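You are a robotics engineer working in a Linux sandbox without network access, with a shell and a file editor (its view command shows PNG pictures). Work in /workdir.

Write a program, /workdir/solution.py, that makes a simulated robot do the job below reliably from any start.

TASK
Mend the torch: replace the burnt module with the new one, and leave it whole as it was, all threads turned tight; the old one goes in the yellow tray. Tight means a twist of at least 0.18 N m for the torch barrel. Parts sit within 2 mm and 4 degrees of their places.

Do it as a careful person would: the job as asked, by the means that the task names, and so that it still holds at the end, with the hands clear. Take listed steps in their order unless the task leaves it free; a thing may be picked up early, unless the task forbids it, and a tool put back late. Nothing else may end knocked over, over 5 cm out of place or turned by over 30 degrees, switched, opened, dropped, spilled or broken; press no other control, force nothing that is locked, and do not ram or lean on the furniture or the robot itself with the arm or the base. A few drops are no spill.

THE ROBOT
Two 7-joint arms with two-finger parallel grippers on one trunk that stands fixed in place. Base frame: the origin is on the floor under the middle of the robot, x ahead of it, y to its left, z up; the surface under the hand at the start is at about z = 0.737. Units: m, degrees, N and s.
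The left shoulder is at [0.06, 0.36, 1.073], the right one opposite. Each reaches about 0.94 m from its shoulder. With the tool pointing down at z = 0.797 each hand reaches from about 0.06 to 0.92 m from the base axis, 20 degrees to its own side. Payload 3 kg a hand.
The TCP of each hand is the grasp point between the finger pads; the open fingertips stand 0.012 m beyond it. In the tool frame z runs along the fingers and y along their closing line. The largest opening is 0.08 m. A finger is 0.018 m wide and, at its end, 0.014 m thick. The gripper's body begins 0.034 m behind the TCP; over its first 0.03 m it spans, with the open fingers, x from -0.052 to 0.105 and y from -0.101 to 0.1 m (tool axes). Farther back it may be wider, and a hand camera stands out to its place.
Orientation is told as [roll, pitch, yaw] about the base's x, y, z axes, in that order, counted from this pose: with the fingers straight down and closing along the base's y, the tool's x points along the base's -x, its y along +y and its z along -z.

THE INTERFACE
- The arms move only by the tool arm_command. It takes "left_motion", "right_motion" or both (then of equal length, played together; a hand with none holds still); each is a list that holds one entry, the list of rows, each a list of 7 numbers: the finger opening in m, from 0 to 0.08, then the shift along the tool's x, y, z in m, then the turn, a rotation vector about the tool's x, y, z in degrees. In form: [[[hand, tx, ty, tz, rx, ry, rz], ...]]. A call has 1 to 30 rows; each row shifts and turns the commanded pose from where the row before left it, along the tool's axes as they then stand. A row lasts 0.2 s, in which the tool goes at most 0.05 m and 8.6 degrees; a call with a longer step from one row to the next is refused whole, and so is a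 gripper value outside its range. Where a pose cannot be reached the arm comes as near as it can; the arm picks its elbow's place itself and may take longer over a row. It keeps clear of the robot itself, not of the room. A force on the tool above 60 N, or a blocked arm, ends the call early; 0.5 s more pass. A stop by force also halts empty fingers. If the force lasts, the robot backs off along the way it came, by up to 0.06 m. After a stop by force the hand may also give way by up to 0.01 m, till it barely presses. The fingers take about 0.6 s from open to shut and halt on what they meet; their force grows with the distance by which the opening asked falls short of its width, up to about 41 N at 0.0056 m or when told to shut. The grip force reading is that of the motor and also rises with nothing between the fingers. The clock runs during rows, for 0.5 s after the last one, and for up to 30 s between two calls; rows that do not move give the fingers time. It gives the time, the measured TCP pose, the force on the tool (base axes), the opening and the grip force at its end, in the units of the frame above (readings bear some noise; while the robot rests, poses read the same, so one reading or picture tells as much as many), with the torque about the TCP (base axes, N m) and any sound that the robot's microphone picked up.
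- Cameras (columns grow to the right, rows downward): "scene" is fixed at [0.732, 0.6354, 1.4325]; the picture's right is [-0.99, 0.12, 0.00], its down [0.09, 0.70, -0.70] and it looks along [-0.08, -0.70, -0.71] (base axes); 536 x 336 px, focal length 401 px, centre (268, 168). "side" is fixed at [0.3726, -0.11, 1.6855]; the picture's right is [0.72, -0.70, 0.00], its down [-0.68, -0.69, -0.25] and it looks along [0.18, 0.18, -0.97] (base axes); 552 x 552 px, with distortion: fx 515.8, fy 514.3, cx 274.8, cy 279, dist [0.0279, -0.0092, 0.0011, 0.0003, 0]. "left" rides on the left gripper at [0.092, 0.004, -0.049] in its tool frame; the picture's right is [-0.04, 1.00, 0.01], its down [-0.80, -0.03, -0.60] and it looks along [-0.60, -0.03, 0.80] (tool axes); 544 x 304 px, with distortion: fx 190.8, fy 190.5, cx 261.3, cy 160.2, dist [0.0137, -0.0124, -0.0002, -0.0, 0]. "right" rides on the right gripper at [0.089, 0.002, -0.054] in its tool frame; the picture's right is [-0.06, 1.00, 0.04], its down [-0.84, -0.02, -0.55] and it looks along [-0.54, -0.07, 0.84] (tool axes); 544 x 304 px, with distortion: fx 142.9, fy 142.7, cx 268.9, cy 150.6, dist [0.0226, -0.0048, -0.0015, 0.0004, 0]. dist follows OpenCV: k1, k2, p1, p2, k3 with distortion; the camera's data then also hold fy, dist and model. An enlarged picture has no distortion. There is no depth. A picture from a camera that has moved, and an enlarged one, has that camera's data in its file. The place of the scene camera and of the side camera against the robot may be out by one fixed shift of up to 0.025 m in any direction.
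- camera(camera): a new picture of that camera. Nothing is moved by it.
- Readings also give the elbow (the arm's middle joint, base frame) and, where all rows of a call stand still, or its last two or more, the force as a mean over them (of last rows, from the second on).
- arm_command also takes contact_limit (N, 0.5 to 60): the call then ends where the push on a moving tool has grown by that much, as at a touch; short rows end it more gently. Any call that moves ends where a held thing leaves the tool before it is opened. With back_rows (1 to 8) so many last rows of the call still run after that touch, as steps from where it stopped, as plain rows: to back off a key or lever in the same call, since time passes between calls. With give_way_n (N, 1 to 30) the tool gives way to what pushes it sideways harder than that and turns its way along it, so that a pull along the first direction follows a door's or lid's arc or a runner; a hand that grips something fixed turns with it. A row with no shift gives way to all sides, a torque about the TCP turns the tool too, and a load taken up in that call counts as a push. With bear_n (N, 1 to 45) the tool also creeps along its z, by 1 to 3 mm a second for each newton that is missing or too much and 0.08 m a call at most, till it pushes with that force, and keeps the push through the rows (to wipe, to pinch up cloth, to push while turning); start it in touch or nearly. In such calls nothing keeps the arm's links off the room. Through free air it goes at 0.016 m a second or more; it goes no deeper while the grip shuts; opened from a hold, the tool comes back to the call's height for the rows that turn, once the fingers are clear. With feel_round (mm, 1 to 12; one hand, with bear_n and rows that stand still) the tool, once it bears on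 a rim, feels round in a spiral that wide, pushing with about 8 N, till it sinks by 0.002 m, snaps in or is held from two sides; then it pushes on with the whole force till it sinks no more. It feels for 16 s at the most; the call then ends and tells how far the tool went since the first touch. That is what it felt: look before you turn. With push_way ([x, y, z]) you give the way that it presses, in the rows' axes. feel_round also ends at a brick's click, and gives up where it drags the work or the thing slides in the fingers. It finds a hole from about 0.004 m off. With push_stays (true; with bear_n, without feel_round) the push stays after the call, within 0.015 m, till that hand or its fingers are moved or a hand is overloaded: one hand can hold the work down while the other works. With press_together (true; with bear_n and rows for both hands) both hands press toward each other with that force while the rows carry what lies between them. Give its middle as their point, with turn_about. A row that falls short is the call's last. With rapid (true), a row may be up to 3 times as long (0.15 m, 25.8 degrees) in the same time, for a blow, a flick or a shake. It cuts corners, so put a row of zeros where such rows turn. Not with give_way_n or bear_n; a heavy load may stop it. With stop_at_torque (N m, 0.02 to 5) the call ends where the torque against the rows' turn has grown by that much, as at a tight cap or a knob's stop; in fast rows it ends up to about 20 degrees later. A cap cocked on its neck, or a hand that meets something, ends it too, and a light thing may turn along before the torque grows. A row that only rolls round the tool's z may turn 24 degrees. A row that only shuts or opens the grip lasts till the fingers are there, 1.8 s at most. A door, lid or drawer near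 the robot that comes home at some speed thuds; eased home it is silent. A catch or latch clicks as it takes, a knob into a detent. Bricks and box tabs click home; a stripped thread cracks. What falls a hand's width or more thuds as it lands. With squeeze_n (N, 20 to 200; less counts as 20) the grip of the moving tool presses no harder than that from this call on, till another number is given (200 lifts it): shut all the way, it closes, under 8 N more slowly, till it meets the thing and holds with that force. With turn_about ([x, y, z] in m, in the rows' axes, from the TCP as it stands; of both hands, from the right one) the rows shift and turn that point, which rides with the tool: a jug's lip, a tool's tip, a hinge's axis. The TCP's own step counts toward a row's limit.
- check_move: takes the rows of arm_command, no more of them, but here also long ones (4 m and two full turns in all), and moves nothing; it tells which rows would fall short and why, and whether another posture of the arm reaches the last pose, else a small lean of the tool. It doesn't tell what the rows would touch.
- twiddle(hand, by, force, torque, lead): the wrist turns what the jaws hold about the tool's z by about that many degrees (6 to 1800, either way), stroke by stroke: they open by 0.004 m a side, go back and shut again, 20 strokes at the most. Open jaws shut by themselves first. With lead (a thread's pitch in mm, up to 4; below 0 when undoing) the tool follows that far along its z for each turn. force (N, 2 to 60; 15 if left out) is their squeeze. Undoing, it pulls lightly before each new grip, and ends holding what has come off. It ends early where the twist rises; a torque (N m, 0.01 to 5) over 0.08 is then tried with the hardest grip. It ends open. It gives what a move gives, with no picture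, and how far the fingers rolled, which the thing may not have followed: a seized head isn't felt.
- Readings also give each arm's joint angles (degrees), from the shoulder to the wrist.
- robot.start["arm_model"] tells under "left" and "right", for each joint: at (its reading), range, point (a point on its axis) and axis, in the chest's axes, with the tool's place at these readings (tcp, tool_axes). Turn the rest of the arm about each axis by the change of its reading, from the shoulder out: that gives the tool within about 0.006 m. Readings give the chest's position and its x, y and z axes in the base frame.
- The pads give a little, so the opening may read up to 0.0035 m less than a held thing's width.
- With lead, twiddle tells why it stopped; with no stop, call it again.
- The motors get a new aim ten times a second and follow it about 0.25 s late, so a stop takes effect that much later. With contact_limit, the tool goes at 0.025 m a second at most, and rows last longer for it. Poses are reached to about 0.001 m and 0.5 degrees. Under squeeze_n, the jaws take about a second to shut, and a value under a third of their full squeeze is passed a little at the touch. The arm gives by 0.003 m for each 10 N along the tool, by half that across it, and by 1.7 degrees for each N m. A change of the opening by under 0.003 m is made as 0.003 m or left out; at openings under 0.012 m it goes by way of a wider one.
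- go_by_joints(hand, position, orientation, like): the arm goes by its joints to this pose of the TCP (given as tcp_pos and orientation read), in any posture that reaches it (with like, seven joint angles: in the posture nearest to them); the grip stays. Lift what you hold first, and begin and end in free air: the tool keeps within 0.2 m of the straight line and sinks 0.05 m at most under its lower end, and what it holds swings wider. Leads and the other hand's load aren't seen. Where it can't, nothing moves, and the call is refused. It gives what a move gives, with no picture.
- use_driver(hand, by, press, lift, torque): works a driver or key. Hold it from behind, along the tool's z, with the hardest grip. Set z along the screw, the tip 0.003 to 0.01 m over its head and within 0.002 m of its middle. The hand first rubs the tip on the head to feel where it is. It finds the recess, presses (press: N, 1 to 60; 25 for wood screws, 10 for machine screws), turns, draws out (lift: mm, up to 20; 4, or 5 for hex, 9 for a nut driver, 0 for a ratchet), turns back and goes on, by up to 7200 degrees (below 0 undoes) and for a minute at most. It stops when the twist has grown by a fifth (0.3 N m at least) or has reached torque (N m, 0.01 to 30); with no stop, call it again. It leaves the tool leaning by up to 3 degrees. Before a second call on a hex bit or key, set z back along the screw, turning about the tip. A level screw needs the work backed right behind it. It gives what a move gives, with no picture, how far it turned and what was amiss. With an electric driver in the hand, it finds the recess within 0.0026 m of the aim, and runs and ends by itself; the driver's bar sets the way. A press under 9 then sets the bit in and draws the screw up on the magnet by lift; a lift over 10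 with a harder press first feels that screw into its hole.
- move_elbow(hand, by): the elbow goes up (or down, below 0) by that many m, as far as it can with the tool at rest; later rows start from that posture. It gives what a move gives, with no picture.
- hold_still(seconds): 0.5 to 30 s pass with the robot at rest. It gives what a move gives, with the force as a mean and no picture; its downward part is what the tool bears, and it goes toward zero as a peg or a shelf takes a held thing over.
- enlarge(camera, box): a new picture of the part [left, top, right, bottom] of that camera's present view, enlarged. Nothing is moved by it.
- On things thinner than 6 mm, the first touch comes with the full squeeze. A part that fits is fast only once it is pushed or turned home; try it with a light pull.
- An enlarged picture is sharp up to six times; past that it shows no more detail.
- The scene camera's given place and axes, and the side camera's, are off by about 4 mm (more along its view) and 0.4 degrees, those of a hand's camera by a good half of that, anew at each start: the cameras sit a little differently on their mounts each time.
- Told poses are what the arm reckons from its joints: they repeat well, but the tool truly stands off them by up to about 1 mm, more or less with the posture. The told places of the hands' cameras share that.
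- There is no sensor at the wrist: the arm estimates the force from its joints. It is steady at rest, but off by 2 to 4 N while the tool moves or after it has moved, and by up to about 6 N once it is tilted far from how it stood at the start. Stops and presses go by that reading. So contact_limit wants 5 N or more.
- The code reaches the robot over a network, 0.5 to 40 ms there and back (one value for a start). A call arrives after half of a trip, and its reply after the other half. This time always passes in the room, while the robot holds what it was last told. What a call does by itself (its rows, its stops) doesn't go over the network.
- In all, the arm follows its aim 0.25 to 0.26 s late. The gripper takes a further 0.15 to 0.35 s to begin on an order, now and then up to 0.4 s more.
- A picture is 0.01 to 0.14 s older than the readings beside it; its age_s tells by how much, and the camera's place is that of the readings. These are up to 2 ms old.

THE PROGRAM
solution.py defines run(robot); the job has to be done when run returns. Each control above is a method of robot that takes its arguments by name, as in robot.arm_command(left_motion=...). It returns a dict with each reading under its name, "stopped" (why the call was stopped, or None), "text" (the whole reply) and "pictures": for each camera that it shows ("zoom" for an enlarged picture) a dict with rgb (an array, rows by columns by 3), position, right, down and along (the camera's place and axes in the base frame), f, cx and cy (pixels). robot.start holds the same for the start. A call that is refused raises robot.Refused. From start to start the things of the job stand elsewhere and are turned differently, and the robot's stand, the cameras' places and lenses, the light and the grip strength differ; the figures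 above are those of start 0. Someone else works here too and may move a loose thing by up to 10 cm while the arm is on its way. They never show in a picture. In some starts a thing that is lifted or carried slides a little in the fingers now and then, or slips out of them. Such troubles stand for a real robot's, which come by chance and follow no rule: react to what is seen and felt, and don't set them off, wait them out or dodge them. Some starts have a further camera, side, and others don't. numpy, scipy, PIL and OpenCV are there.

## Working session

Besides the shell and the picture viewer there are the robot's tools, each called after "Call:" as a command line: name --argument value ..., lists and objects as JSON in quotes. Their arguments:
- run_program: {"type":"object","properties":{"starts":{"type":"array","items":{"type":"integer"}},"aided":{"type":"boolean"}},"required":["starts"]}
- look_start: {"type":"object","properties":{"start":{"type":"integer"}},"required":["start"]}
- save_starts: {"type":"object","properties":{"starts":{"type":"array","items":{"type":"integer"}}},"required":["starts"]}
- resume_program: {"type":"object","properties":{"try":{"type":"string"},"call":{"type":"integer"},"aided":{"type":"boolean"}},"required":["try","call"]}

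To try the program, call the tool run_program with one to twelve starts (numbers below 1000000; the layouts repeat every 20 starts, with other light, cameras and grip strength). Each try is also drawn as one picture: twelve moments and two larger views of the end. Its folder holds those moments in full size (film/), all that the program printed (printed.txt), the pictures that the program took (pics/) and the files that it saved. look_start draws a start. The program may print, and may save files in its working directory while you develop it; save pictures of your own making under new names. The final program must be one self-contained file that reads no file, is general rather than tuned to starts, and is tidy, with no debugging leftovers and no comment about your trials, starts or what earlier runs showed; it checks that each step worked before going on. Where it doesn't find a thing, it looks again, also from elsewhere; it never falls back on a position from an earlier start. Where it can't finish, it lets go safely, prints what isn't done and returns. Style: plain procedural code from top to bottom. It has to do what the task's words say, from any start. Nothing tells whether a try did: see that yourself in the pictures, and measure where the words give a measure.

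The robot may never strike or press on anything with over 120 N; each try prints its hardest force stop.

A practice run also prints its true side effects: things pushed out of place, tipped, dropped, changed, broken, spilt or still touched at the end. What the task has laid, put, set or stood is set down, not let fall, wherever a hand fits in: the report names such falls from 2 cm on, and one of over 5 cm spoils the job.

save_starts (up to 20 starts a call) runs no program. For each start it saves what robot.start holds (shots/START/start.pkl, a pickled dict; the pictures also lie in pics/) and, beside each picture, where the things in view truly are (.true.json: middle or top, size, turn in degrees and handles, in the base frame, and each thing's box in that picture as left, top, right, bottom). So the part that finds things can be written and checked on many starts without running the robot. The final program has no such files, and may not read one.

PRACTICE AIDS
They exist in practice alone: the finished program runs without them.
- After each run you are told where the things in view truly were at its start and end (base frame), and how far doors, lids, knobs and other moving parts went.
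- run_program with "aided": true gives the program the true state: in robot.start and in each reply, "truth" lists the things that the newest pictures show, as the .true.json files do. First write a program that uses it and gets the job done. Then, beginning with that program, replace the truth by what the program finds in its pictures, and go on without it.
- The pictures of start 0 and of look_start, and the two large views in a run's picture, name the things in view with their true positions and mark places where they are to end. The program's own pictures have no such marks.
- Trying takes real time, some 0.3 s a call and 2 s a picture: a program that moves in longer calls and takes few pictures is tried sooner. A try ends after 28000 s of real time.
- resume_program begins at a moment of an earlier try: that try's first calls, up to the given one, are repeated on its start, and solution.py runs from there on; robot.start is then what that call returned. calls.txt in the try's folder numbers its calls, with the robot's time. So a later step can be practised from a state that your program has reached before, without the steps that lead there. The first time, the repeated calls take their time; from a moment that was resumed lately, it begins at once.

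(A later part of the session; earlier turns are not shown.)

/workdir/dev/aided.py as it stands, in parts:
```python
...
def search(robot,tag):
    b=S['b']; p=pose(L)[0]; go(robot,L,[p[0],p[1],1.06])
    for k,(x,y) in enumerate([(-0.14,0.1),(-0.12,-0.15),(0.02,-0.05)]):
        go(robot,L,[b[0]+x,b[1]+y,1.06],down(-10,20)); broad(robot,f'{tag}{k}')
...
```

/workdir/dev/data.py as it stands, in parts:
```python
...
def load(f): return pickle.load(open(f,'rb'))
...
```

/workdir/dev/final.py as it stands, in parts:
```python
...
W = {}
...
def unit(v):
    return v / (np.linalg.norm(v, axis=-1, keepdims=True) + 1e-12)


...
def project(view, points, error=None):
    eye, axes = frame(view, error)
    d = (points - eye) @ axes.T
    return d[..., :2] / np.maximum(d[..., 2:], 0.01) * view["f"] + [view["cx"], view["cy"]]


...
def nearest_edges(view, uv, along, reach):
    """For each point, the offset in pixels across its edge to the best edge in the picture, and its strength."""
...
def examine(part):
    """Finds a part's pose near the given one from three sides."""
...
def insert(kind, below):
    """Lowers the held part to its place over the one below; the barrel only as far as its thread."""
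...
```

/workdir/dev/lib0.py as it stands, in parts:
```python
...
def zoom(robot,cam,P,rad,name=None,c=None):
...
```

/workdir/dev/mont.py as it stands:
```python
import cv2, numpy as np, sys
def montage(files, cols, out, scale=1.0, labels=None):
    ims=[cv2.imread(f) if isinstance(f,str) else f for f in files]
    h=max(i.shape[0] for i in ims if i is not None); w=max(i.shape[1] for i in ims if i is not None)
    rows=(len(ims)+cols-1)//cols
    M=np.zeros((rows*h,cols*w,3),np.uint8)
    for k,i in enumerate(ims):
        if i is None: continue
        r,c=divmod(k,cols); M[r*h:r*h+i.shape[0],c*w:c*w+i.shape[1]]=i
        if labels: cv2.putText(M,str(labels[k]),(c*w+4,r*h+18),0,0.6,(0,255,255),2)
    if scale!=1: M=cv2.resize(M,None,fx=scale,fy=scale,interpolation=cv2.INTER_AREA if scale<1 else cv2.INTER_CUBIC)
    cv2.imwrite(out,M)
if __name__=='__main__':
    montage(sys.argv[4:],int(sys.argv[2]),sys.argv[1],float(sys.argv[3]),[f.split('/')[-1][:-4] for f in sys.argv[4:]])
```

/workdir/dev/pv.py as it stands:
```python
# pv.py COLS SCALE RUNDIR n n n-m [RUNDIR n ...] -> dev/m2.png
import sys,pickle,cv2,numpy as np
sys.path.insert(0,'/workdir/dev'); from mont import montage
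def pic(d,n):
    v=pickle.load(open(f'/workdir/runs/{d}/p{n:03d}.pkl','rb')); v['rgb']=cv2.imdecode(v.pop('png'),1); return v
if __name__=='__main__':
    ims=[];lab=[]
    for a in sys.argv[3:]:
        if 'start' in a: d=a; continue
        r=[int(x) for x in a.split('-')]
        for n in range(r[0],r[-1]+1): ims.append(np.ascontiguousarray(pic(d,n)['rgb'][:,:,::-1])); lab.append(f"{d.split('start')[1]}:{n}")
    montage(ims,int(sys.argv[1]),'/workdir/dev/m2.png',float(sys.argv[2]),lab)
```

Call:
run_program --starts '[40,41,42,44]'

```text
start 40: the program ran to its end; ended at 491 s after 309 calls; force stops 0; side effects: none; picture: runs/031_start40/film.png
truly, at the start (base frame, m): new module middle [0.529, -0.153, 0.751], turned -42.0 degrees; torch reflector middle [0.627, 0.13, 0.817], turned -88.0 degrees; torch lens middle [0.627, 0.13, 0.835], turned -88.0 degrees; torch barrel middle [0.627, 0.13, 0.814], turned 71.0 degrees; burnt module middle [0.627, 0.13, 0.798], turned -88.0 degrees; yellow tray top [0.636, -0.053, 0.741], turned -92.0 degrees; tumbler middle [0.553, 0.271, 0.783], turned 91.0 degrees; yellow tray middle [0.636, -0.053, 0.749], turned -92.0 degrees; flat brown box lid flap middle [0.63, -0.257, 0.738], turned to 0.0 degrees (shut 90.0, open 0.0); wire middle [0.536, 0.52, 0.829], turned to 0.0 degrees (shut 0.0, open 80.0); torch case middle [0.627, 0.13, 0.767], turned -88.0 degrees; wire middle [0.535, 0.548, 0.829], turned to 0.0 degrees (shut 0.0, open 80.0); red lock peg middle [0.539, 0.492, 0.758], turned -88.0 degrees; flat brown box lid middle [0.634, -0.351, 0.738], turned to 0.0 degrees (shut 90.0, open 0.0); flat brown box right lid wing middle [0.742, -0.344, 0.738], turned to 0.0 degrees (shut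 90.0, open 0.0); thick yellow wire middle [0.538, 0.52, 0.767], turned -88.0 degrees
truly, at the end (base frame, m): new module middle [0.627, 0.13, 0.798], turned -33.0 degrees; torch reflector middle [0.626, 0.13, 0.817], turned -95.0 degrees; torch lens middle [0.627, 0.13, 0.835], turned -95.0 degrees; torch barrel middle [0.627, 0.13, 0.813], turned 126.0 degrees; burnt module middle [0.635, -0.056, 0.756], turned -88.0 degrees; yellow tray top [0.636, -0.053, 0.741], turned -92.0 degrees; torch case middle [0.627, 0.13, 0.767], turned -87.0 degrees; leaflet middle [0.844, 0.179, 0.869], turned -86.0 degrees; tumbler middle [0.553, 0.271, 0.783], turned 91.0 degrees; yellow tray middle [0.636, -0.053, 0.749], turned -92.0 degrees; flat brown box left side middle [0.522, -0.556, 0.738], turned to 0.0 degrees (shut 90.0, open 0.0); flat brown box left back ear middle [0.519, -0.453, 0.738], turned to 0.0 degrees (shut 90.0, open 0.0); flat brown box left front ear middle [0.526, -0.661, 0.738], turned to -0.0 degrees (shut 90.0, open 0.0)
truly, parts that move: flat brown box lid flap turns from 90 (shut) to 0 (open) degrees: 0 at the start, 0 to 0 on the way, 0 at the end; wire turns from 0 (shut) to 80 (open) degrees: 0 at the start, 0 to 0 on the way, 0 at the end; wire turns from 0 (shut) to 80 (open) degrees: 0 at the start, 0 to 0 on the way, 0 at the end; flat brown box lid turns from 90 (shut) to 0 (open) degrees: 0 at the start, 0 to 0 on the way, 0 at the end; flat brown box right lid wing turns from 90 (shut) to 0 (open) degrees: 0 at the start, 0 to 0 on the way, 0 at the end; wire turns from 0 (shut) to 80 (open) degrees: 0 at the start, 0 to 0 on the way, 0 at the end; wire turns from 0 (shut) to 80 (open) degrees: 0 at the start, 0 to 0 on the way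, 0 at the end; flat brown box left side turns from 90 (shut) to 0 (open) degrees: 0 at the start, 0 to 0 on the way, 0 at the end
The torch is mended and the burnt module is in the tray.

start 41: the program ran to its end; ended at 526 s after 316 calls; force stops 0; side effects: none; picture: runs/031_start41/film.png
truly, at the start (base frame, m): new module middle [0.495, -0.078, 0.753], turned -49.0 degrees; torch reflector middle [0.436, 0.067, 0.818], turned -92.0 degrees; torch lens middle [0.436, 0.067, 0.836], turned -92.0 degrees; torch barrel middle [0.436, 0.067, 0.814], turned -92.0 degrees; yellow tray top [0.331, 0.05, 0.743], turned 180.0 degrees; leaflet middle [0.644, -0.001, 0.872], turned -93.0 degrees; plastic cup middle [0.722, -0.364, 0.804], turned 126.0 degrees; torch case middle [0.436, 0.067, 0.769], turned -92.0 degrees; wire middle [0.379, 0.463, 0.806], turned to -0.0 degrees (shut 0.0, open 80.0); flat brown box lid flap middle [0.411, -0.319, 0.741], turned to 0.0 degrees (shut 90.0, open 0.0); wire middle [0.38, 0.491, 0.806], turned to -0.0 degrees (shut 0.0, open 80.0); red lock peg middle [0.376, 0.435, 0.76], turned -92.0 degrees; thick yellow wire middle [0.378, 0.463, 0.769], turned -92.0 degrees; wire middle [0.381, 0.519, 0.806], turned to -0.0 degrees (shut 0.0, open 80.0); wire middle [0.383, 0.547, 0.83], turned to -0.0 degrees (shut 0.0, open 80.0); flat brown box right lid wing middle [0.516, -0.414, 0.741], turned to 0.0 degrees (shut 90.0, open 0.0)
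truly, at the end (base frame, m): new module middle [0.436, 0.067, 0.799], turned -71.0 degrees; torch reflector middle [0.436, 0.067, 0.818], turned -122.0 degrees; torch lens middle [0.435, 0.068, 0.836], turned -122.0 degrees; torch barrel middle [0.436, 0.067, 0.814], turned -88.0 degrees; burnt module middle [0.319, 0.05, 0.758], turned -72.0 degrees; yellow tray top [0.331, 0.05, 0.743], turned 180.0 degrees; torch case middle [0.436, 0.067, 0.769], turned -91.0 degrees; leaflet middle [0.644, -0.001, 0.872], turned -93.0 degrees; yellow tray middle [0.331, 0.05, 0.751], turned 180.0 degrees; flat brown box back wall middle [0.403, -0.51, 0.741], turned to -0.0 degrees (shut 90.0, open 0.0); flat brown box middle [0.399, -0.614, 0.741], turned -2.0 degrees; flat brown box left back ear middle [0.286, -0.506, 0.741], turned to 0.0 degrees (shut 90.0, open 0.0); flat brown box left side middle [0.281, -0.609, 0.741], turned to 0.0 degrees (shut 90.0, open 0.0); flat brown box lid middle [0.407, -0.412, 0.741], turned to 0.0 degrees (shut 90.0, open 0.0); flat brown box front wall middle [0.395, -0.717, 0.741], turned to -0.0 degrees (shut 90.0, open 0.0); flat brown box left lid wing middle [0.299, -0.405, 0.741], turned to 0.0 degrees (shut 90.0, open 0.0)
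truly, parts that move: wire turns from 0 (shut) to 80 (open) degrees: -0 at the start, -0 to -0 on the way, -0 at the end; flat brown box lid flap turns from 90 (shut) to 0 (open) degrees: 0 at the start, 0 to 0 on the way, 0 at the end; wire turns from 0 (shut) to 80 (open) degrees: -0 at the start, -0 to -0 on the way, -0 at the end; wire turns from 0 (shut) to 80 (open) degrees: -0 at the start, -0 to -0 on the way, -0 at the end; wire turns from 0 (shut) to 80 (open) degrees: -0 at the start, -0 to -0 on the way, -0 at the end; flat brown box right lid wing turns from 90 (shut) to 0 (open) degrees: 0 at the start, 0 to 0 on the way, 0 at the end; wire turns from 0 (shut) to 80 (open) degrees: -0 at the start, -0 to -0 on the way, -0 at the end; flat brown box back wall turns from 90 (shut) to 0 (open) degrees: -0 at the start, -0 to -0 on the way, -0 at the end
The torch is mended and the burnt module is in the tray.

start 42: the program ran to its end; ended at 498 s after 309 calls; force stops 0; side effects: none; picture: runs/031_start42/film.png
truly, at the start (base frame, m): new module middle [0.462, -0.194, 0.749], turned -83.0 degrees; torch reflector middle [0.555, 0.093, 0.815], turned -96.0 degrees; torch lens middle [0.555, 0.093, 0.832], turned -96.0 degrees; torch barrel middle [0.555, 0.093, 0.81], turned -96.0 degrees; yellow tray top [0.433, 0.061, 0.738], turned -137.0 degrees; tea jar middle [0.495, 0.294, 0.785], turned 145.0 degrees; plastic cup middle [0.637, 0.3, 0.8], turned 115.0 degrees; torch case middle [0.555, 0.093, 0.765], turned -96.0 degrees; leaflet middle [0.758, -0.054, 0.867], turned -86.0 degrees; flat brown box lid flap middle [0.505, -0.29, 0.736], turned to 0.0 degrees (shut 90.0, open 0.0); wire middle [0.52, 0.496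, 0.817], turned to 0.0 degrees (shut 0.0, open 80.0); yellow tray middle [0.433, 0.061, 0.745], turned -137.0 degrees; wire middle [0.52, 0.496, 0.796], turned to -0.0 degrees (shut 0.0, open 80.0); red lock peg middle [0.519, 0.471, 0.754], turned -96.0 degrees; wire middle [0.522, 0.521, 0.817], turned to 0.0 degrees (shut 0.0, open 80.0); flat brown box lid middle [0.495, -0.383, 0.736], turned to 0.0 degrees (shut 90.0, open 0.0)
truly, at the end (base frame, m): new module middle [0.555, 0.093, 0.795], turned -22.0 degrees; torch reflector middle [0.555, 0.092, 0.815], turned -75.0 degrees; torch lens middle [0.555, 0.092, 0.832], turned -75.0 degrees; torch barrel middle [0.555, 0.093, 0.81], turned 79.0 degrees; burnt module middle [0.43, 0.06, 0.753], turned -104.0 degrees; yellow tray top [0.433, 0.061, 0.738], turned -137.0 degrees; torch case middle [0.555, 0.093, 0.765], turned -95.0 degrees; leaflet middle [0.758, -0.054, 0.867], turned -86.0 degrees; yellow tray middle [0.433, 0.061, 0.745], turned -137.0 degrees; tea jar middle [0.495, 0.294, 0.785], turned 145.0 degrees; plastic cup middle [0.637, 0.3, 0.8], turned 115.0 degrees; flat brown box left side middle [0.357, -0.571, 0.736], turned to 0.0 degrees (shut 90.0, open 0.0); flat brown box left back ear middle [0.368, -0.469, 0.736], turned to 0.0 degrees (shut 90.0, open 0.0); flat brown box middle [0.474, -0.584, 0.736], turned -6.0 degrees; flat brown box left front ear middle [0.346, -0.676, 0.736], turned to -0.0 degrees (shut 90.0, open 0.0); flat brown box back wall middle [0.485, -0.481, 0.736], turned to -0.0 degrees (shut 90.0, open 0.0)
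truly, parts that move: flat brown box lid flap turns from 90 (shut) to 0 (open) degrees: 0 at the start, 0 to 0 on the way, 0 at the end; wire turns from 0 (shut) to 80 (open) degrees: 0 at the start, 0 to 0 on the way, 0 at the end; wire turns from 0 (shut) to 80 (open) degrees: -0 at the start, -0 to -0 on the way, -0 at the end; wire turns from 0 (shut) to 80 (open) degrees: 0 at the start, 0 to 0 on the way, 0 at the end; flat brown box lid turns from 90 (shut) to 0 (open) degrees: 0 at the start, 0 to 0 on the way, 0 at the end; wire turns from 0 (shut) to 80 (open) degrees: -0 at the start, -0 to -0 on the way, -0 at the end; wire turns from 0 (shut) to 80 (open) degrees: 0 at the start, 0 to 0 on the way, 0 at the end; flat brown box left front ear turns from 90 (shut) to 0 (open) degrees: -0 at the start, -0 to -0 on the way, -0 at the end
The torch is mended and the burnt module is in the tray.

start 44: the program ran to its end; ended at 510 s after 315 calls; force stops 0; side effects: none; picture: runs/031_start44/film.png
truly, at the start (base frame, m): new module middle [0.39, -0.236, 0.744], turned -28.0 degrees; torch reflector middle [0.463, 0.007, 0.804], turned -97.0 degrees; torch lens middle [0.463, 0.007, 0.819], turned -97.0 degrees; torch barrel middle [0.463, 0.007, 0.8], turned -97.0 degrees; burnt module middle [0.463, 0.007, 0.786], turned -97.0 degrees; yellow tray top [0.354, -0.073, 0.735], turned 146.0 degrees; leaflet middle [0.636, -0.039, 0.863], turned -96.0 degrees; torch case middle [0.463, 0.007, 0.758], turned -97.0 degrees; tumbler middle [0.562, 0.355, 0.777], turned -140.0 degrees; tea jar middle [0.736, -0.394, 0.781], turned -27.0 degrees; wire middle [0.437, 0.406, 0.821], turned to -0.0 degrees (shut 0.0, open 80.0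); wire middle [0.436, 0.406, 0.798], turned to 0.0 degrees (shut 0.0, open 80.0); wire middle [0.44, 0.434, 0.821], turned to -0.0 degrees (shut 0.0, open 80.0); red lock peg middle [0.431, 0.379, 0.752], turned -97.0 degrees; wire middle [0.44, 0.434, 0.798], turned to 0.0 degrees (shut 0.0, open 80.0); thick yellow wire middle [0.435, 0.406, 0.761], turned -97.0 degrees
truly, at the end (base frame, m): new module middle [0.463, 0.008, 0.786], turned 2.0 degrees; torch reflector middle [0.463, 0.008, 0.804], turned -105.0 degrees; torch lens middle [0.462, 0.008, 0.819], turned -104.0 degrees; torch barrel middle [0.463, 0.007, 0.8], turned -93.0 degrees; burnt module middle [0.356, -0.075, 0.748], turned -51.0 degrees; yellow tray top [0.354, -0.074, 0.735], turned 146.0 degrees; leaflet middle [0.636, -0.039, 0.863], turned -96.0 degrees; torch case middle [0.463, 0.007, 0.758], turned -96.0 degrees; yellow tray middle [0.354, -0.074, 0.742], turned 146.0 degrees; flat brown box back wall middle [0.386, -0.566, 0.732], turned to -0.0 degrees (shut 90.0, open 0.0); flat brown box left back ear middle [0.269, -0.553, 0.732], turned to 0.0 degrees (shut 90.0, open 0.0); flat brown box lid middle [0.398, -0.469, 0.732], turned to 0.0 degrees (shut 90.0, open 0.0); flat brown box middle [0.374, -0.669, 0.732], turned -7.0 degrees; flat brown box left lid wing middle [0.29, -0.453, 0.732], turned to 0.0 degrees (shut 90.0, open 0.0); flat brown box left side middle [0.257, -0.655, 0.732], turned to 0.0 degrees (shut 90.0, open 0.0); flat brown box right back ear middle [0.503, -0.581, 0.732], turned to 0.0 degrees (shut 90.0, open 0.0)
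truly, parts that move: wire turns from 0 (shut) to 80 (open) degrees: -0 at the start, -0 to -0 on the way, -0 at the end; wire turns from 0 (shut) to 80 (open) degrees: 0 at the start, 0 to 0 on the way, 0 at the end; wire turns from 0 (shut) to 80 (open) degrees: -0 at the start, -0 to -0 on the way, -0 at the end; wire turns from 0 (shut) to 80 (open) degrees: 0 at the start, 0 to 0 on the way, 0 at the end; flat brown box back wall turns from 90 (shut) to 0 (open) degrees: -0 at the start, -0 to -0 on the way, -0 at the end; flat brown box left back ear turns from 90 (shut) to 0 (open) degrees: 0 at the start, 0 to 0 on the way, 0 at the end; flat brown box lid turns from 90 (shut) to 0 (open) degrees: 0 at the start, 0 to 0 on the way, 0 at the end; wire turns from 0 (shut) to 80 (open) degrees: -0 at the start, -0 to -0 on the way, -0 at the end
The torch is mended and the burnt module is in the tray.
```

```bash
cd /workdir; cp dev/final.py dev/final_v3.py; cmp solution.py dev/final.py && echo same
```

```text
same
```

View /workdir/runs/031_start41/film.png

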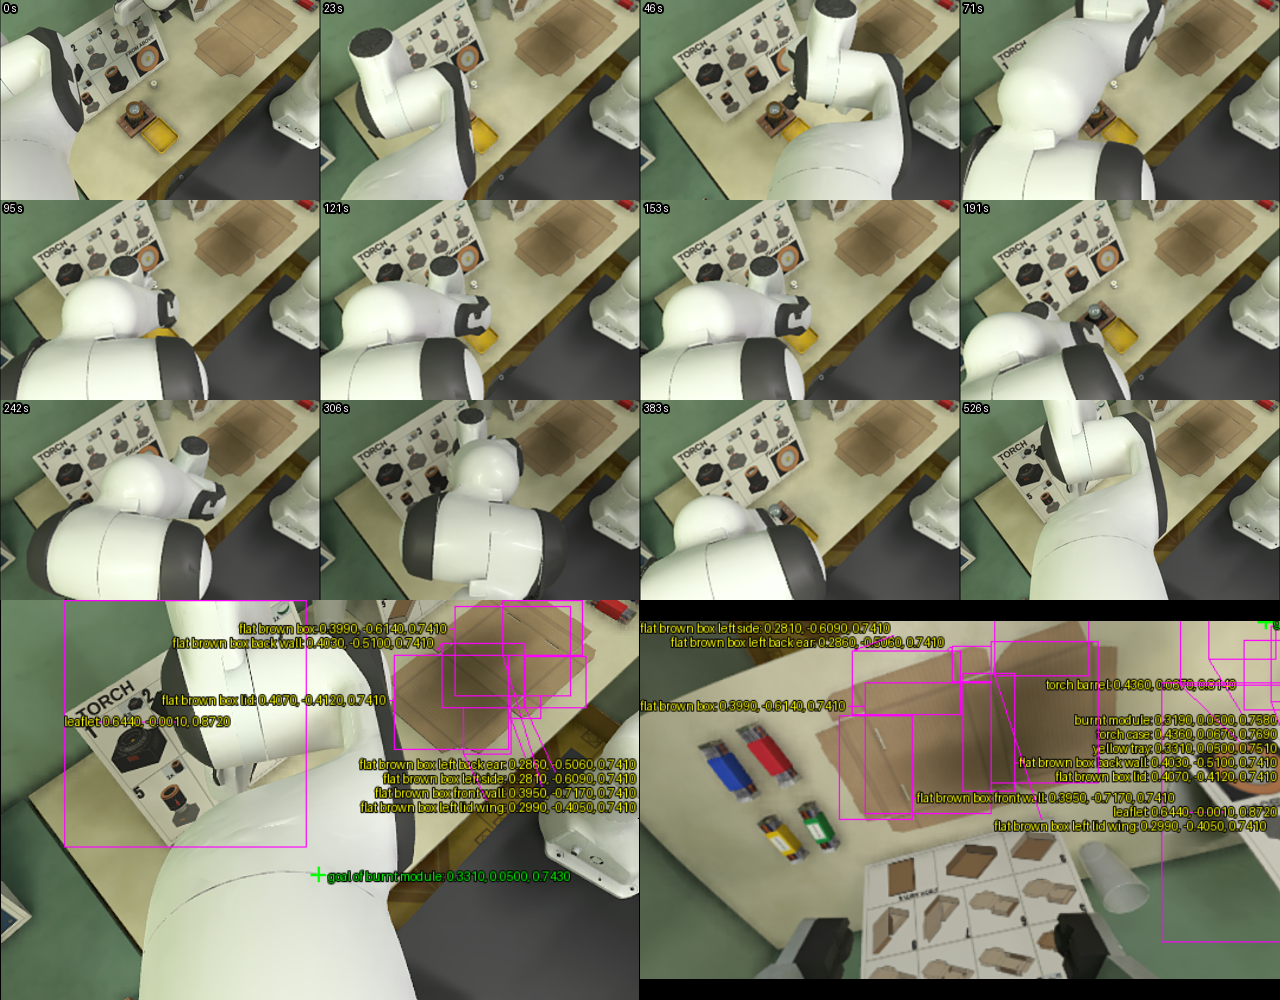

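```bash
cd /workdir && grep "measure v3.*\(reflector\|lens\)" runs/026_start32/log.txt | cut -c1-150 | head -24; python3 dev/pv.py 3 0.7 026_start32 94-99 171-176
```

```text
 336  468.5 p093 measure v3 a1 lens sup 0.87 at [304.6 144.2 8.7] tilt 0.1 | err [-0.4 -0.8 -1.5] true tilt 180 
 343  479.4 p096 measure v3 a1 reflector sup 0.22 at [454.2 9.3 66.3] tilt 2.3 home [8.9 3.0 -8.4] | err [143.2 37.3 46.2] true tilt 90 
 343  479.4 p096 measure v3 a120 reflector sup 0.28 at [442.1 -3.7 54.3] tilt 137.5 | err [131.1 24.3 34.2] true tilt 90 
 351  491.2 p099 measure v3 a1 reflector sup 0.20 at [311.5 -29.8 15.8] tilt 2.8 | err [0.5 -1.8 -4.3] true tilt 90 
 351  491.2 p099 measure v3 a120 reflector sup 0.64 at [310.9 -28.4 20.3] tilt 90.5 | err [-0.1 -0.4 0.2] true tilt 90 
 416  582.5 p121 measure v3 a1 lens sup 0.85 at [304.6 144.2 8.3] tilt 0.1 | err [-0.4 -0.8 -1.8] true tilt 180 
 424  594.5 p124 measure v3 a1 reflector sup 0.66 at [309.9 -25.4 19.9] tilt 90.4 | err [-0.1 -0.4 -0.2] true tilt 90 
 487  687.6 p146 measure v3 a1 lens sup 0.77 at [304.4 144.0 8.5] tilt 0.5 | err [-0.6 -1.0 -1.7] true tilt 180 
 495  699.1 p149 measure v3 a1 reflector sup 0.64 at [309.7 -25.1 20.2] tilt 90.8 | err [-0.3 -0.1 0.1] true tilt 90 
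 537  762.1 p162 measure v3 a1 reflector sup 0.26 at [450.6 172.7 22.4] tilt 73.7 | err [0.6 -1.3 1.3] true tilt 90 
 537  762.1 p162 measure v3 a120 reflector sup 0.70 at [450.7 173.1 21.3] tilt 90.1 | err [0.7 -0.9 0.2] true tilt 90 
 566  803.4 p169 measure v3 a1 reflector sup 0.43 at [448.5 143.0 14.1] tilt 13.3 | err [0.5 -1.0 0.0] true tilt 0 
 566  803.4 p169 measure v3 a120 reflector sup 0.84 at [448.3 143.2 14.1] tilt 179.6 | err [0.3 -0.8 0.0] true tilt 0 
 594  842.3 p176 measure v3 a1 reflector sup 0.26 at [443.1 150.0 17.8] tilt 109.6 | err [-0.9 -8.0 -3.3] true tilt 90 
 594  842.3 p176 measure v3 a120 reflector sup 0.39 at [444.1 156.4 20.1] tilt 96.7 | err [0.1 -1.6 -1.0] true tilt 90 
 636  891.3 p191 measure v3 a1 lens sup 0.82 at [304.5 144.2 8.8] tilt 0.3 | err [-0.5 -0.8 -1.3] true tilt 180 
 652  918.2 p197 measure v3 a1 reflector sup 0.29 at [443.8 155.9 21.5] tilt 105.2 | err [-0.2 -2.1 0.3] true tilt 90 
 652  918.2 p197 measure v3 a120 reflector sup 0.39 at [443.8 154.9 20.1] tilt 83.0 | err [-0.2 -3.1 -1.0] true tilt 90 
 659  929.7 p200 measure v3 a1 reflector sup 0.22 at [452.4 6.7 65.4] tilt 2.0 home [7.1 0.4 -9.3] | err [8.4 -151.3 44.3] true tilt 90 
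 659  929.7 p200 measure v3 a120 reflector sup 0.32 at [436.5 9.1 53.2] tilt 118.1 home [-8.8 2.8 -21.5] | err [-7.5 -148.9 32.1] true tilt 90 
 666  940.6 p203 measure v3 a1 reflector sup 0.18 at [442.7 157.6 21.9] tilt 3.2 | err [-1.3 -0.4 0.8] true tilt 90 
 666  940.6 p203 measure v3 a120 reflector sup 0.57 at [444.0 156.6 21.0] tilt 91.1 | err [-0.0 -1.4 -0.1] true tilt 90 
 760 1031.3 p225 measure v3 a1 lens sup 0.82 at [304.5 144.0 8.7] tilt 0.1 | err [-0.5 -1.0 -1.4] true tilt 180 
 777 1059.7 p231 measure v3 a1 reflector sup 0.50 at [406.1 225.2 14.0] tilt 0.4 | err [0.1 -0.8 -0.1] true tilt 180 
```

View /workdir/dev/m2.png

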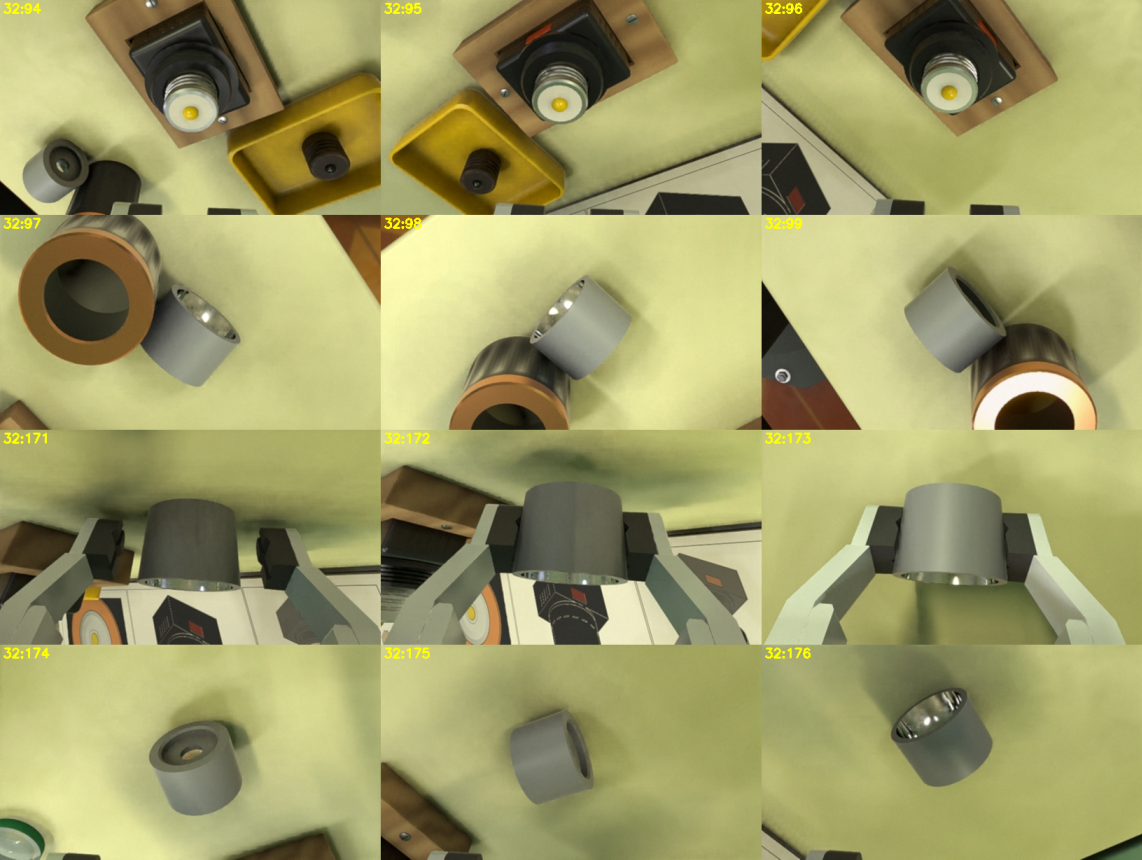

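```bash
cd /workdir && cat dev/pv.py | head -8; cat > dev/t_rings.py <<'E'
import sys,pickle,numpy as np,cv2
sys.path.insert(0,'/workdir/dev'); import final as F
from mont import montage
def pic(d,n):
    v=pickle.load(open(f'/workdir/runs/{d}/p{n:03d}.pkl','rb')); v['rgb']=cv2.imdecode(v.pop('png'),1); return v
def ringmap(views,c,ax,rs,hs):
    a=np.linspace(0,2*np.pi,72,endpoint=False); M=np.zeros((len(hs),len(rs)))
    e1=F.unit(np.cross(ax,[.36,.48,.8])); e2=np.cross(ax,e1)
    for v in views:
        for i,h in enumerate(hs):
            for j,r in enumerate(rs):
                P=c+(r*(np.cos(a)[:,None]*e1+np.sin(a)[:,None]*e2)+h*ax)*F.W['scale']/1000; w=np.cos(a)[:,None]*e2-np.sin(a)[:,None]*e1
                uv=F.project(v,P); al=F.unit(F.project(v,P+1e-5*w)-uv)
                _,sh,st,ins=F.nearest_edges(v,uv,al,1.0); M[i,j]+=np.mean(st**2/(st**2+9)*np.exp(-.5*(sh/.6)**2))/len(views)
    return M
if __name__=='__main__':
    ims=[];lab=[]
    for d,ns,kind,c,ax in [('026_start32',(167,168,169),'reflector',(448.3,143.2,14.1),1),('026_start32',(229,230,231),'reflector',(406.1,225.2,14.0),-1),('026_start32',(91,92,93),'lens',(304.6,144.2,8.7),-1)]:
        V=[pic(d,n) for n in ns]; F.W.update(V[0]['W']); c=np.array(c)/1000+[0,0,F.W['table']]
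        rs=np.arange(3,23,.25); hs=np.arange(16,-16.1,-.5)
        M=ringmap(V,c,ax*F.UP,rs,hs)
        from scipy import ndimage
        pk=(M==ndimage.maximum_filter(M,5))&(M>.27)
        print(kind,ax,F.W['scale'],[(rs[j],hs[i],round(M[i,j],2)) for i,j in zip(*np.nonzero(pk))].__repr__().replace('np.float64',''))
        for v in V:
            u=F.project(v,c).astype(int); k=int(.032*v['f']/np.linalg.norm(v['position']-c)); im=v['rgb'][max(0,u[1]-k):u[1]+k,u[0]-k:u[0]+k]
            ims.append(cv2.resize(im,(260,260),interpolation=cv2.INTER_CUBIC)[:,:,::-1].copy()); lab.append(f"{kind}{ax}")
    montage([ims[i] for i in (0,1,3,4,6,7,8)],4,'/workdir/dev/m.png',1,[lab[i] for i in (0,1,3,4,6,7,8)])
E
python3 dev/t_rings.py; grep -l "v3.* lens sup 0.[6-9].*true tilt 0" runs/*/log.txt
```

```text
# pv.py COLS SCALE RUNDIR n n n-m [RUNDIR n ...] -> dev/m2.png
import sys,pickle,cv2,numpy as np
sys.path.insert(0,'/workdir/dev'); from mont import montage
def pic(d,n):
    v=pickle.load(open(f'/workdir/runs/{d}/p{n:03d}.pkl','rb')); v['rgb']=cv2.imdecode(v.pop('png'),1); return v
if __name__=='__main__':
    ims=[];lab=[]
    for a in sys.argv[3:]:
reflector 1 0.9342955849908383 [((9.25), (16.0), (0.34)), ((11.0), (16.0), (0.39)), ((13.75), (16.0), (0.32)), ((19.25), (16.0), (0.29)), ((3.5), (15.5), (0.35)), ((7.5), (15.5), (0.38)), ((17.0), (15.5), (0.55)), ((4.75), (14.5), (0.28)), ((12.0), (14.5), (0.41)), ((18.0), (14.0), (0.7)), ((21.0), (14.0), (0.78)), ((4.0), (13.5), (0.28)), ((9.0), (13.5), (0.42)), ((11.5), (13.0), (0.39)), ((16.75), (12.5), (0.44)), ((6.75), (12.0), (0.34)), ((10.5), (12.0), (0.37)), ((19.75), (12.0), (0.4)), ((7.75), (11.0), (0.32)), ((13.75), (11.0), (0.39)), ((11.75), (10.5), (0.41)), ((15.5), (10.5), (0.46)), ((21.25), (10.5), (0.28)), ((18.75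), (10.0), (0.34)), ((5.0), (9.5), (0.3)), ((6.5), (9.0), (0.28)), ((8.5), (9.0), (0.32)), ((12.75), (9.0), (0.42)), ((14.25), (8.5), (0.46)), ((5.75), (8.0), (0.3)), ((11.75), (8.0), (0.34)), ((17.5), (8.0), (0.37)), ((21.0), (7.5), (0.27)), ((6.5), (7.0), (0.28)), ((9.25), (6.5), (0.35)), ((12.25), (5.5), (0.44)), ((16.0), (5.5), (0.36)), ((3.5), (5.0), (0.3)), ((10.0), (5.0), (0.36)), ((21.25), (4.5), (0.27)), ((11.0), (3.5), (0.46)), ((4.75), (3.0), (0.28)), ((21.25), (2.5), (0.28)), ((3.0), (2.0), (0.41)), ((13.75), (2.0), (0.38)), ((15.25), (2.0), (0.29)), ((6.0), (1.5), (0.27)), ((9.75), (1.5), (0.43)), ((4.5), (-0.5), (0.32)), ((6.25), (-0.5), (0.3)), ((12.0), (-1.0), (0.34)), ((8.0), (-1.5), (0.39)), ((3.5), (-2.0), (0.29)), ((5.75), (-2.0), (0.3)), ((10.5), (-3.5), (0.29)), ((3.5), (-5.0), (0.32)), ((5.75), (-5.5), (0.69)), ((9.0), (-6.0), (0.3)), ((4.75), (-7.0), (0.37)), ((20.5), (-8.0), (0.28)), ((5.75), (-8.5), (0.36)), ((7.5), (-8.5), (0.33)), ((6.5), (-10.0), (0.39)), ((4.25), (-14.0), (0.3)), ((20.75), (-14.5), (0.54)), ((3.25), (-15.5), (0.27))]
reflector -1 0.9342955849908383 [((21.0), (13.5), (0.47)), ((21.75), (10.0), (0.36)), ((22.25), (7.5), (0.31)), ((3.25), (-0.5), (0.27)), ((17.75), (-1.0), (0.29)), ((18.25), (-2.5), (0.27)), ((4.75), (-5.5), (0.29)), ((14.25), (-7.0), (0.33)), ((13.5), (-9.0), (0.32)), ((15.0), (-9.0), (0.55)), ((5.75), (-9.5), (0.78)), ((13.0), (-11.0), (0.38)), ((5.0), (-11.5), (0.44)), ((13.5), (-13.0), (0.46)), ((14.75), (-13.5), (0.57)), ((16.0), (-14.0), (0.74)), ((21.0), (-14.0), (0.82)), ((3.5), (-16.0), (0.29))]
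lens -1 0.9342955849908383 [((8.75), (12.0), (0.27)), ((6.25), (8.0), (0.63)), ((19.5), (7.0), (0.34)), ((21.0), (3.5), (0.8)), ((19.0), (1.0), (0.44)), ((19.75), (-1.0), (0.46)), ((16.5), (-2.0), (0.46)), ((21.0), (-3.5), (0.74)), ((15.0), (-4.0), (0.35)), ((17.5), (-4.0), (0.68)), ((16.75), (-5.0), (0.44)), ((16.0), (-6.0), (0.47)), ((18.75), (-6.5), (0.49)), ((15.0), (-7.5), (0.35)), ((17.5), (-8.5), (0.64)), ((16.25), (-10.0), (0.48))]
```

View /workdir/dev/m.png

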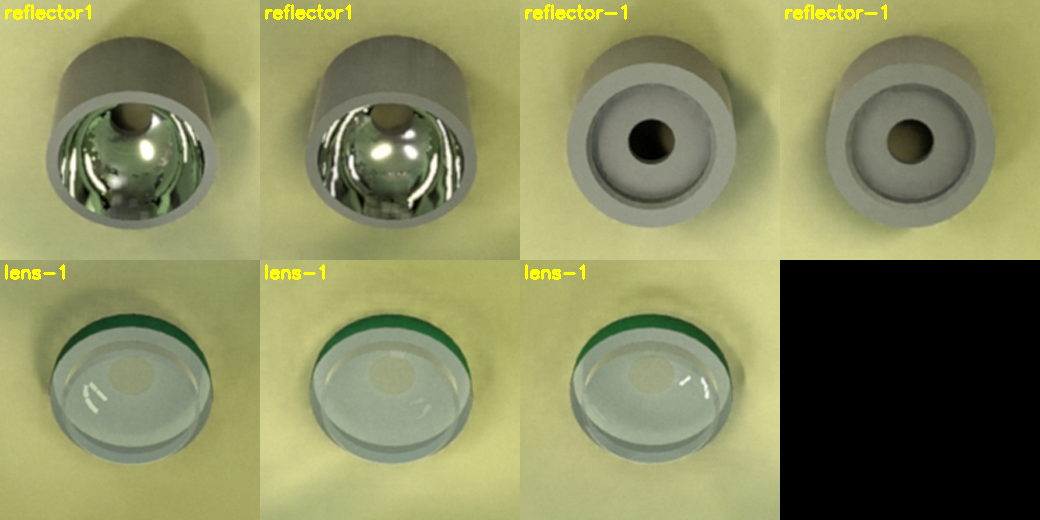

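```bash
cd /workdir
grep -h "v3 a1 optics" runs/030_start25/log.txt runs/030_start38/log.txt | cut -c1-100; cat > /tmp/t.py <<'E'
import sys; sys.path.insert(0,'/workdir/dev')
from t_rings import *
from scipy import ndimage
import re
ims=[]
for d in ('030_start25','030_start38'):
    l=[x for x in open(f'/workdir/runs/{d}/log.txt') if 'v3 a1 optics' in x][0]; n=int(re.search(r' p(\d+)',l)[1]); c=np.array(re.search(r'at \[(.*?)\]',l)[1].split(),float)
    V=[pic(d,k) for k in (n-2,n-1,n)]; F.W.update(V[0]['W']); c=c/1000+[0,0,F.W['table']+.018*F.W['scale']]
    rs=np.arange(10,23,.25); hs=np.arange(12,-12.1,-.5); M=ringmap(V,c,F.UP,rs,hs); pk=(M==ndimage.maximum_filter(M,5))&(M>.42)
    print([(float(rs[j]),float(hs[i]),round(float(M[i,j]),2)) for i,j in zip(*np.nonzero(pk))])
    for v in V[:2]:
        u=F.project(v,c).astype(int); k=int(.036*v['f']/np.linalg.norm(v['position']-c)); im=v['rgb'][max(0,u[1]-k):u[1]+k,u[0]-k:u[0]+k]
        ims.append(cv2.resize(im,(260,260),interpolation=cv2.INTER_CUBIC)[:,:,::-1].copy())
montage(ims,4,'/workdir/dev/m.png',1,['']*4)
E
python3 /tmp/t.py
```

```text
 175  228.5 p042 measure v3 a1 optics sup 0.80 at [372.6 267.0 14.4] tilt 0.9 | err [-0.4 -0.0 0.9] 
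 264  341.6 p067 measure v3 a1 optics sup 0.84 at [492.5 185.8 78.0] tilt 0.7 home [-0.9 -0.5 0.1] |
 186  229.2 p042 measure v3 a1 optics sup 0.79 at [354.3 153.9 13.4] tilt 0.3 | err [0.3 -0.1 0.6] t
 268  336.5 p067 measure v3 a1 optics sup 0.76 at [473.6 113.7 79.4] tilt 0.3 home [-0.3 -0.6 0.1] |
[(20.75, 4.0, 0.51), (15.5, -1.5, 0.43), (17.0, -3.0, 0.53), (18.0, -4.0, 0.54), (21.0, -4.5, 0.73), (15.5, -6.5, 0.46), (18.0, -10.0, 0.47)]
[(21.0, 3.5, 0.65), (17.25, -3.0, 0.48), (18.0, -4.0, 0.53), (20.75, -4.0, 0.62), (19.75, -6.0, 0.43)]
```

View /workdir/dev/m.png

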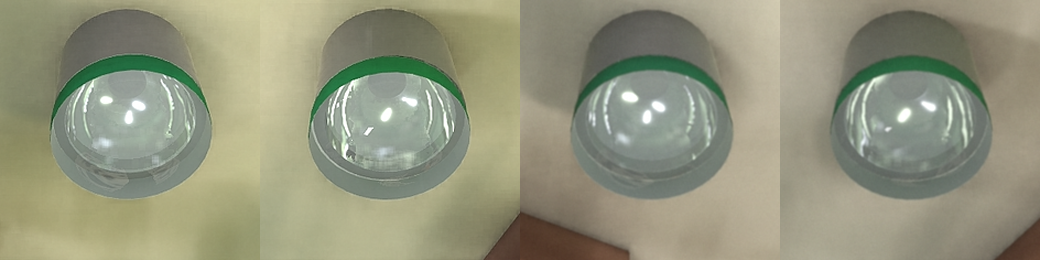

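```bash
cd /workdir && grep -H "v3 a.* \(new\|burnt\) module sup 0.[5-9].*true tilt \(9.\|8.\|1[0-9][0-9]\) " runs/0*/log.txt | cut -c1-160 | head -8; ls -d runs/014* runs/015* runs/013*; ls runs/015*/pics | head -30 | tr '\n' ' '; python3 dev/pv.py 3 0.7 026_start34 205-207
```

```text
runs/025_start28/log.txt: 353  458.5 p099 measure v3 a120 new module sup 0.65 at [331.2 -70.5 14.1] tilt 179.8 | err [-261.8 80.5 -1.0] true tilt 90 
runs/025_start28/log.txt: 446  593.2 p135 measure v3 a120 new module sup 0.67 at [331.3 -70.4 14.1] tilt 179.3 | err [-261.7 80.6 -1.0] true tilt 90 
runs/025_start28/log.txt: 534  715.6 p168 measure v3 a120 new module sup 0.63 at [331.3 -70.5 14.1] tilt 178.8 | err [-261.7 80.5 -1.0] true tilt 90 
runs/025_start28/log.txt: 615  829.7 p198 measure v3 a120 new module sup 0.60 at [331.2 -70.6 13.9] tilt 178.8 | err [-261.8 80.4 -1.1] true tilt 90 
runs/025_start28/log.txt: 718  972.5 p237 measure v3 a120 new module sup 0.66 at [331.4 -70.5 13.9] tilt 179.5 | err [-261.6 80.5 -1.2] true tilt 90 
runs/025_start28/log.txt: 806 1094.3 p270 measure v3 a120 new module sup 0.59 at [331.2 -70.4 14.0] tilt 179.4 | err [-261.8 80.6 -1.1] true tilt 90 
runs/025_start28/log.txt: 892 1216.0 p303 measure v3 a120 new module sup 0.62 at [331.3 -70.5 13.6] tilt 179.6 | err [-261.7 80.5 -1.5] true tilt 90 
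runs/025_start28/log.txt: 985 1346.3 p339 measure v3 a120 new module sup 0.62 at [331.3 -70.5 13.7] tilt 179.5 | err [-261.7 80.5 -1.4] true tilt 90 
runs/013_start20
runs/014_start20
runs/015_start20
183_left.json 183_left.png 195_zoom.json 195_zoom.png 198_zoom.json 198_zoom.png 210_zoom.json 210_zoom.png 212_zoom.json 212_zoom.png 214_zoom.json 214_zoom.png 216_zoom.json 216_zoom.png 219_zoom.json 219_zoom.png 221_zoom.json 221_zoom.png 223_zoom.json 223_zoom.png 226_zoom.json 226_zoom.png 228_zoom.json 228_zoom.png 235_zoom.json 235_zoom.png 239_zoom.json 239_zoom.png 246_zoom.json 246_zoom.png 
```

View /workdir/dev/m2.png

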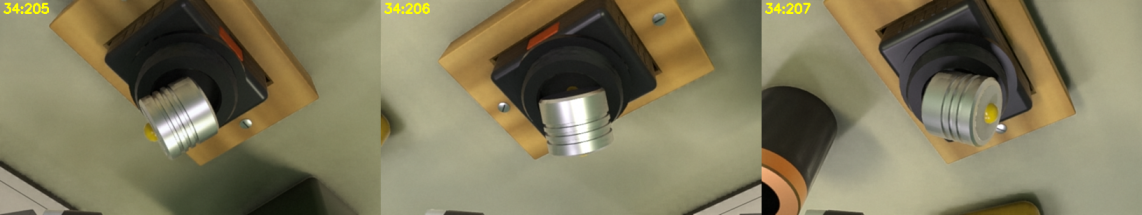

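```bash
cd /workdir
cat > /tmp/t.py <<'E'
import sys,glob; sys.path.insert(0,'/workdir/dev')
from t_rings import *
from scipy import ndimage
import re
ims=[cv2.resize(cv2.imread(f),(380,212)) for f in sorted(glob.glob('/workdir/runs/015_start20/pics/*zoom.png'))[:6:2]]
for d,key in (('030_start25','v3 a1 new module'),('030_start38','v3 a1 new module'),('030_start25','v3 a1 burnt'),('030_start38','v3 a1 burnt')):
    l=[x for x in open(f'/workdir/runs/{d}/log.txt') if key in x][0]; n=int(re.search(r' p(\d+)',l)[1]); c=np.array(re.search(r'at \[(.*?)\]',l)[1].split(),float)
    V=[pic(d,k) for k in (n-2,n-1,n)]; F.W.update(V[0]['W']); c=c/1000+[0,0,F.W['table']]
    hs=np.arange(-15,11,.25); S=np.zeros(len(hs))
    for v in V:
        e1=F.unit((v['position']-c)*[1,1,0]); e2=np.cross(F.UP,e1); a=np.linspace(-1,1,21)[:,None]
        for i,h in enumerate(hs):
            P=c+(14.5*(np.cos(a)*e1+np.sin(a)*e2)+h*F.UP)*F.W['scale']/1000; w=np.cos(a)*e2-np.sin(a)*e1
            uv=F.project(v,P); _,sh,st,_=F.nearest_edges(v,uv,F.unit(F.project(v,P+1e-5*w)-uv),1.0); S[i]+=np.mean(st**2/(st**2+9)*np.exp(-.5*(sh/.6)**2))/3
    pk=(S==ndimage.maximum_filter(S,5))&(S>.3); print(key,[(float(h),round(float(s),2)) for h,s in zip(hs[pk],S[pk])])
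    if len(ims)<6:
        v=V[1]; u=F.project(v,c).astype(int); k=int(.022*v['f']/np.linalg.norm(v['position']-c)); im=v['rgb'][max(0,u[1]-k):u[1]+k,u[0]-int(k*1.8):u[0]+int(k*1.8)]
        ims.append(cv2.resize(im,(380,212),interpolation=cv2.INTER_CUBIC)[:,:,::-1].copy())
montage(ims,3,'/workdir/dev/m.png',1,['']*6)
E
python3 /tmp/t.py
```

```text
v3 a1 new module [(-15.0, 0.43), (-13.0, 0.8), (-4.25, 0.72), (-2.5, 0.73), (-0.75, 0.72), (1.0, 0.72), (2.75, 0.72), (4.5, 0.71), (8.75, 0.67)]
v3 a1 new module [(-15.0, 0.39), (-12.75, 0.62), (-4.25, 0.71), (-2.25, 0.62), (-0.5, 0.66), (1.25, 0.66), (3.0, 0.66), (5.0, 0.69), (8.75, 0.61)]
v3 a1 burnt [(-13.0, 0.93), (-4.25, 0.85), (-2.5, 0.79), (-0.75, 0.84), (1.0, 0.82), (2.75, 0.86), (4.5, 0.8), (8.75, 0.9)]
v3 a1 burnt [(-12.5, 0.84), (-4.25, 0.69), (-2.25, 0.56), (-0.5, 0.59), (1.25, 0.57), (3.0, 0.59), (5.0, 0.74), (8.75, 0.73)]
```

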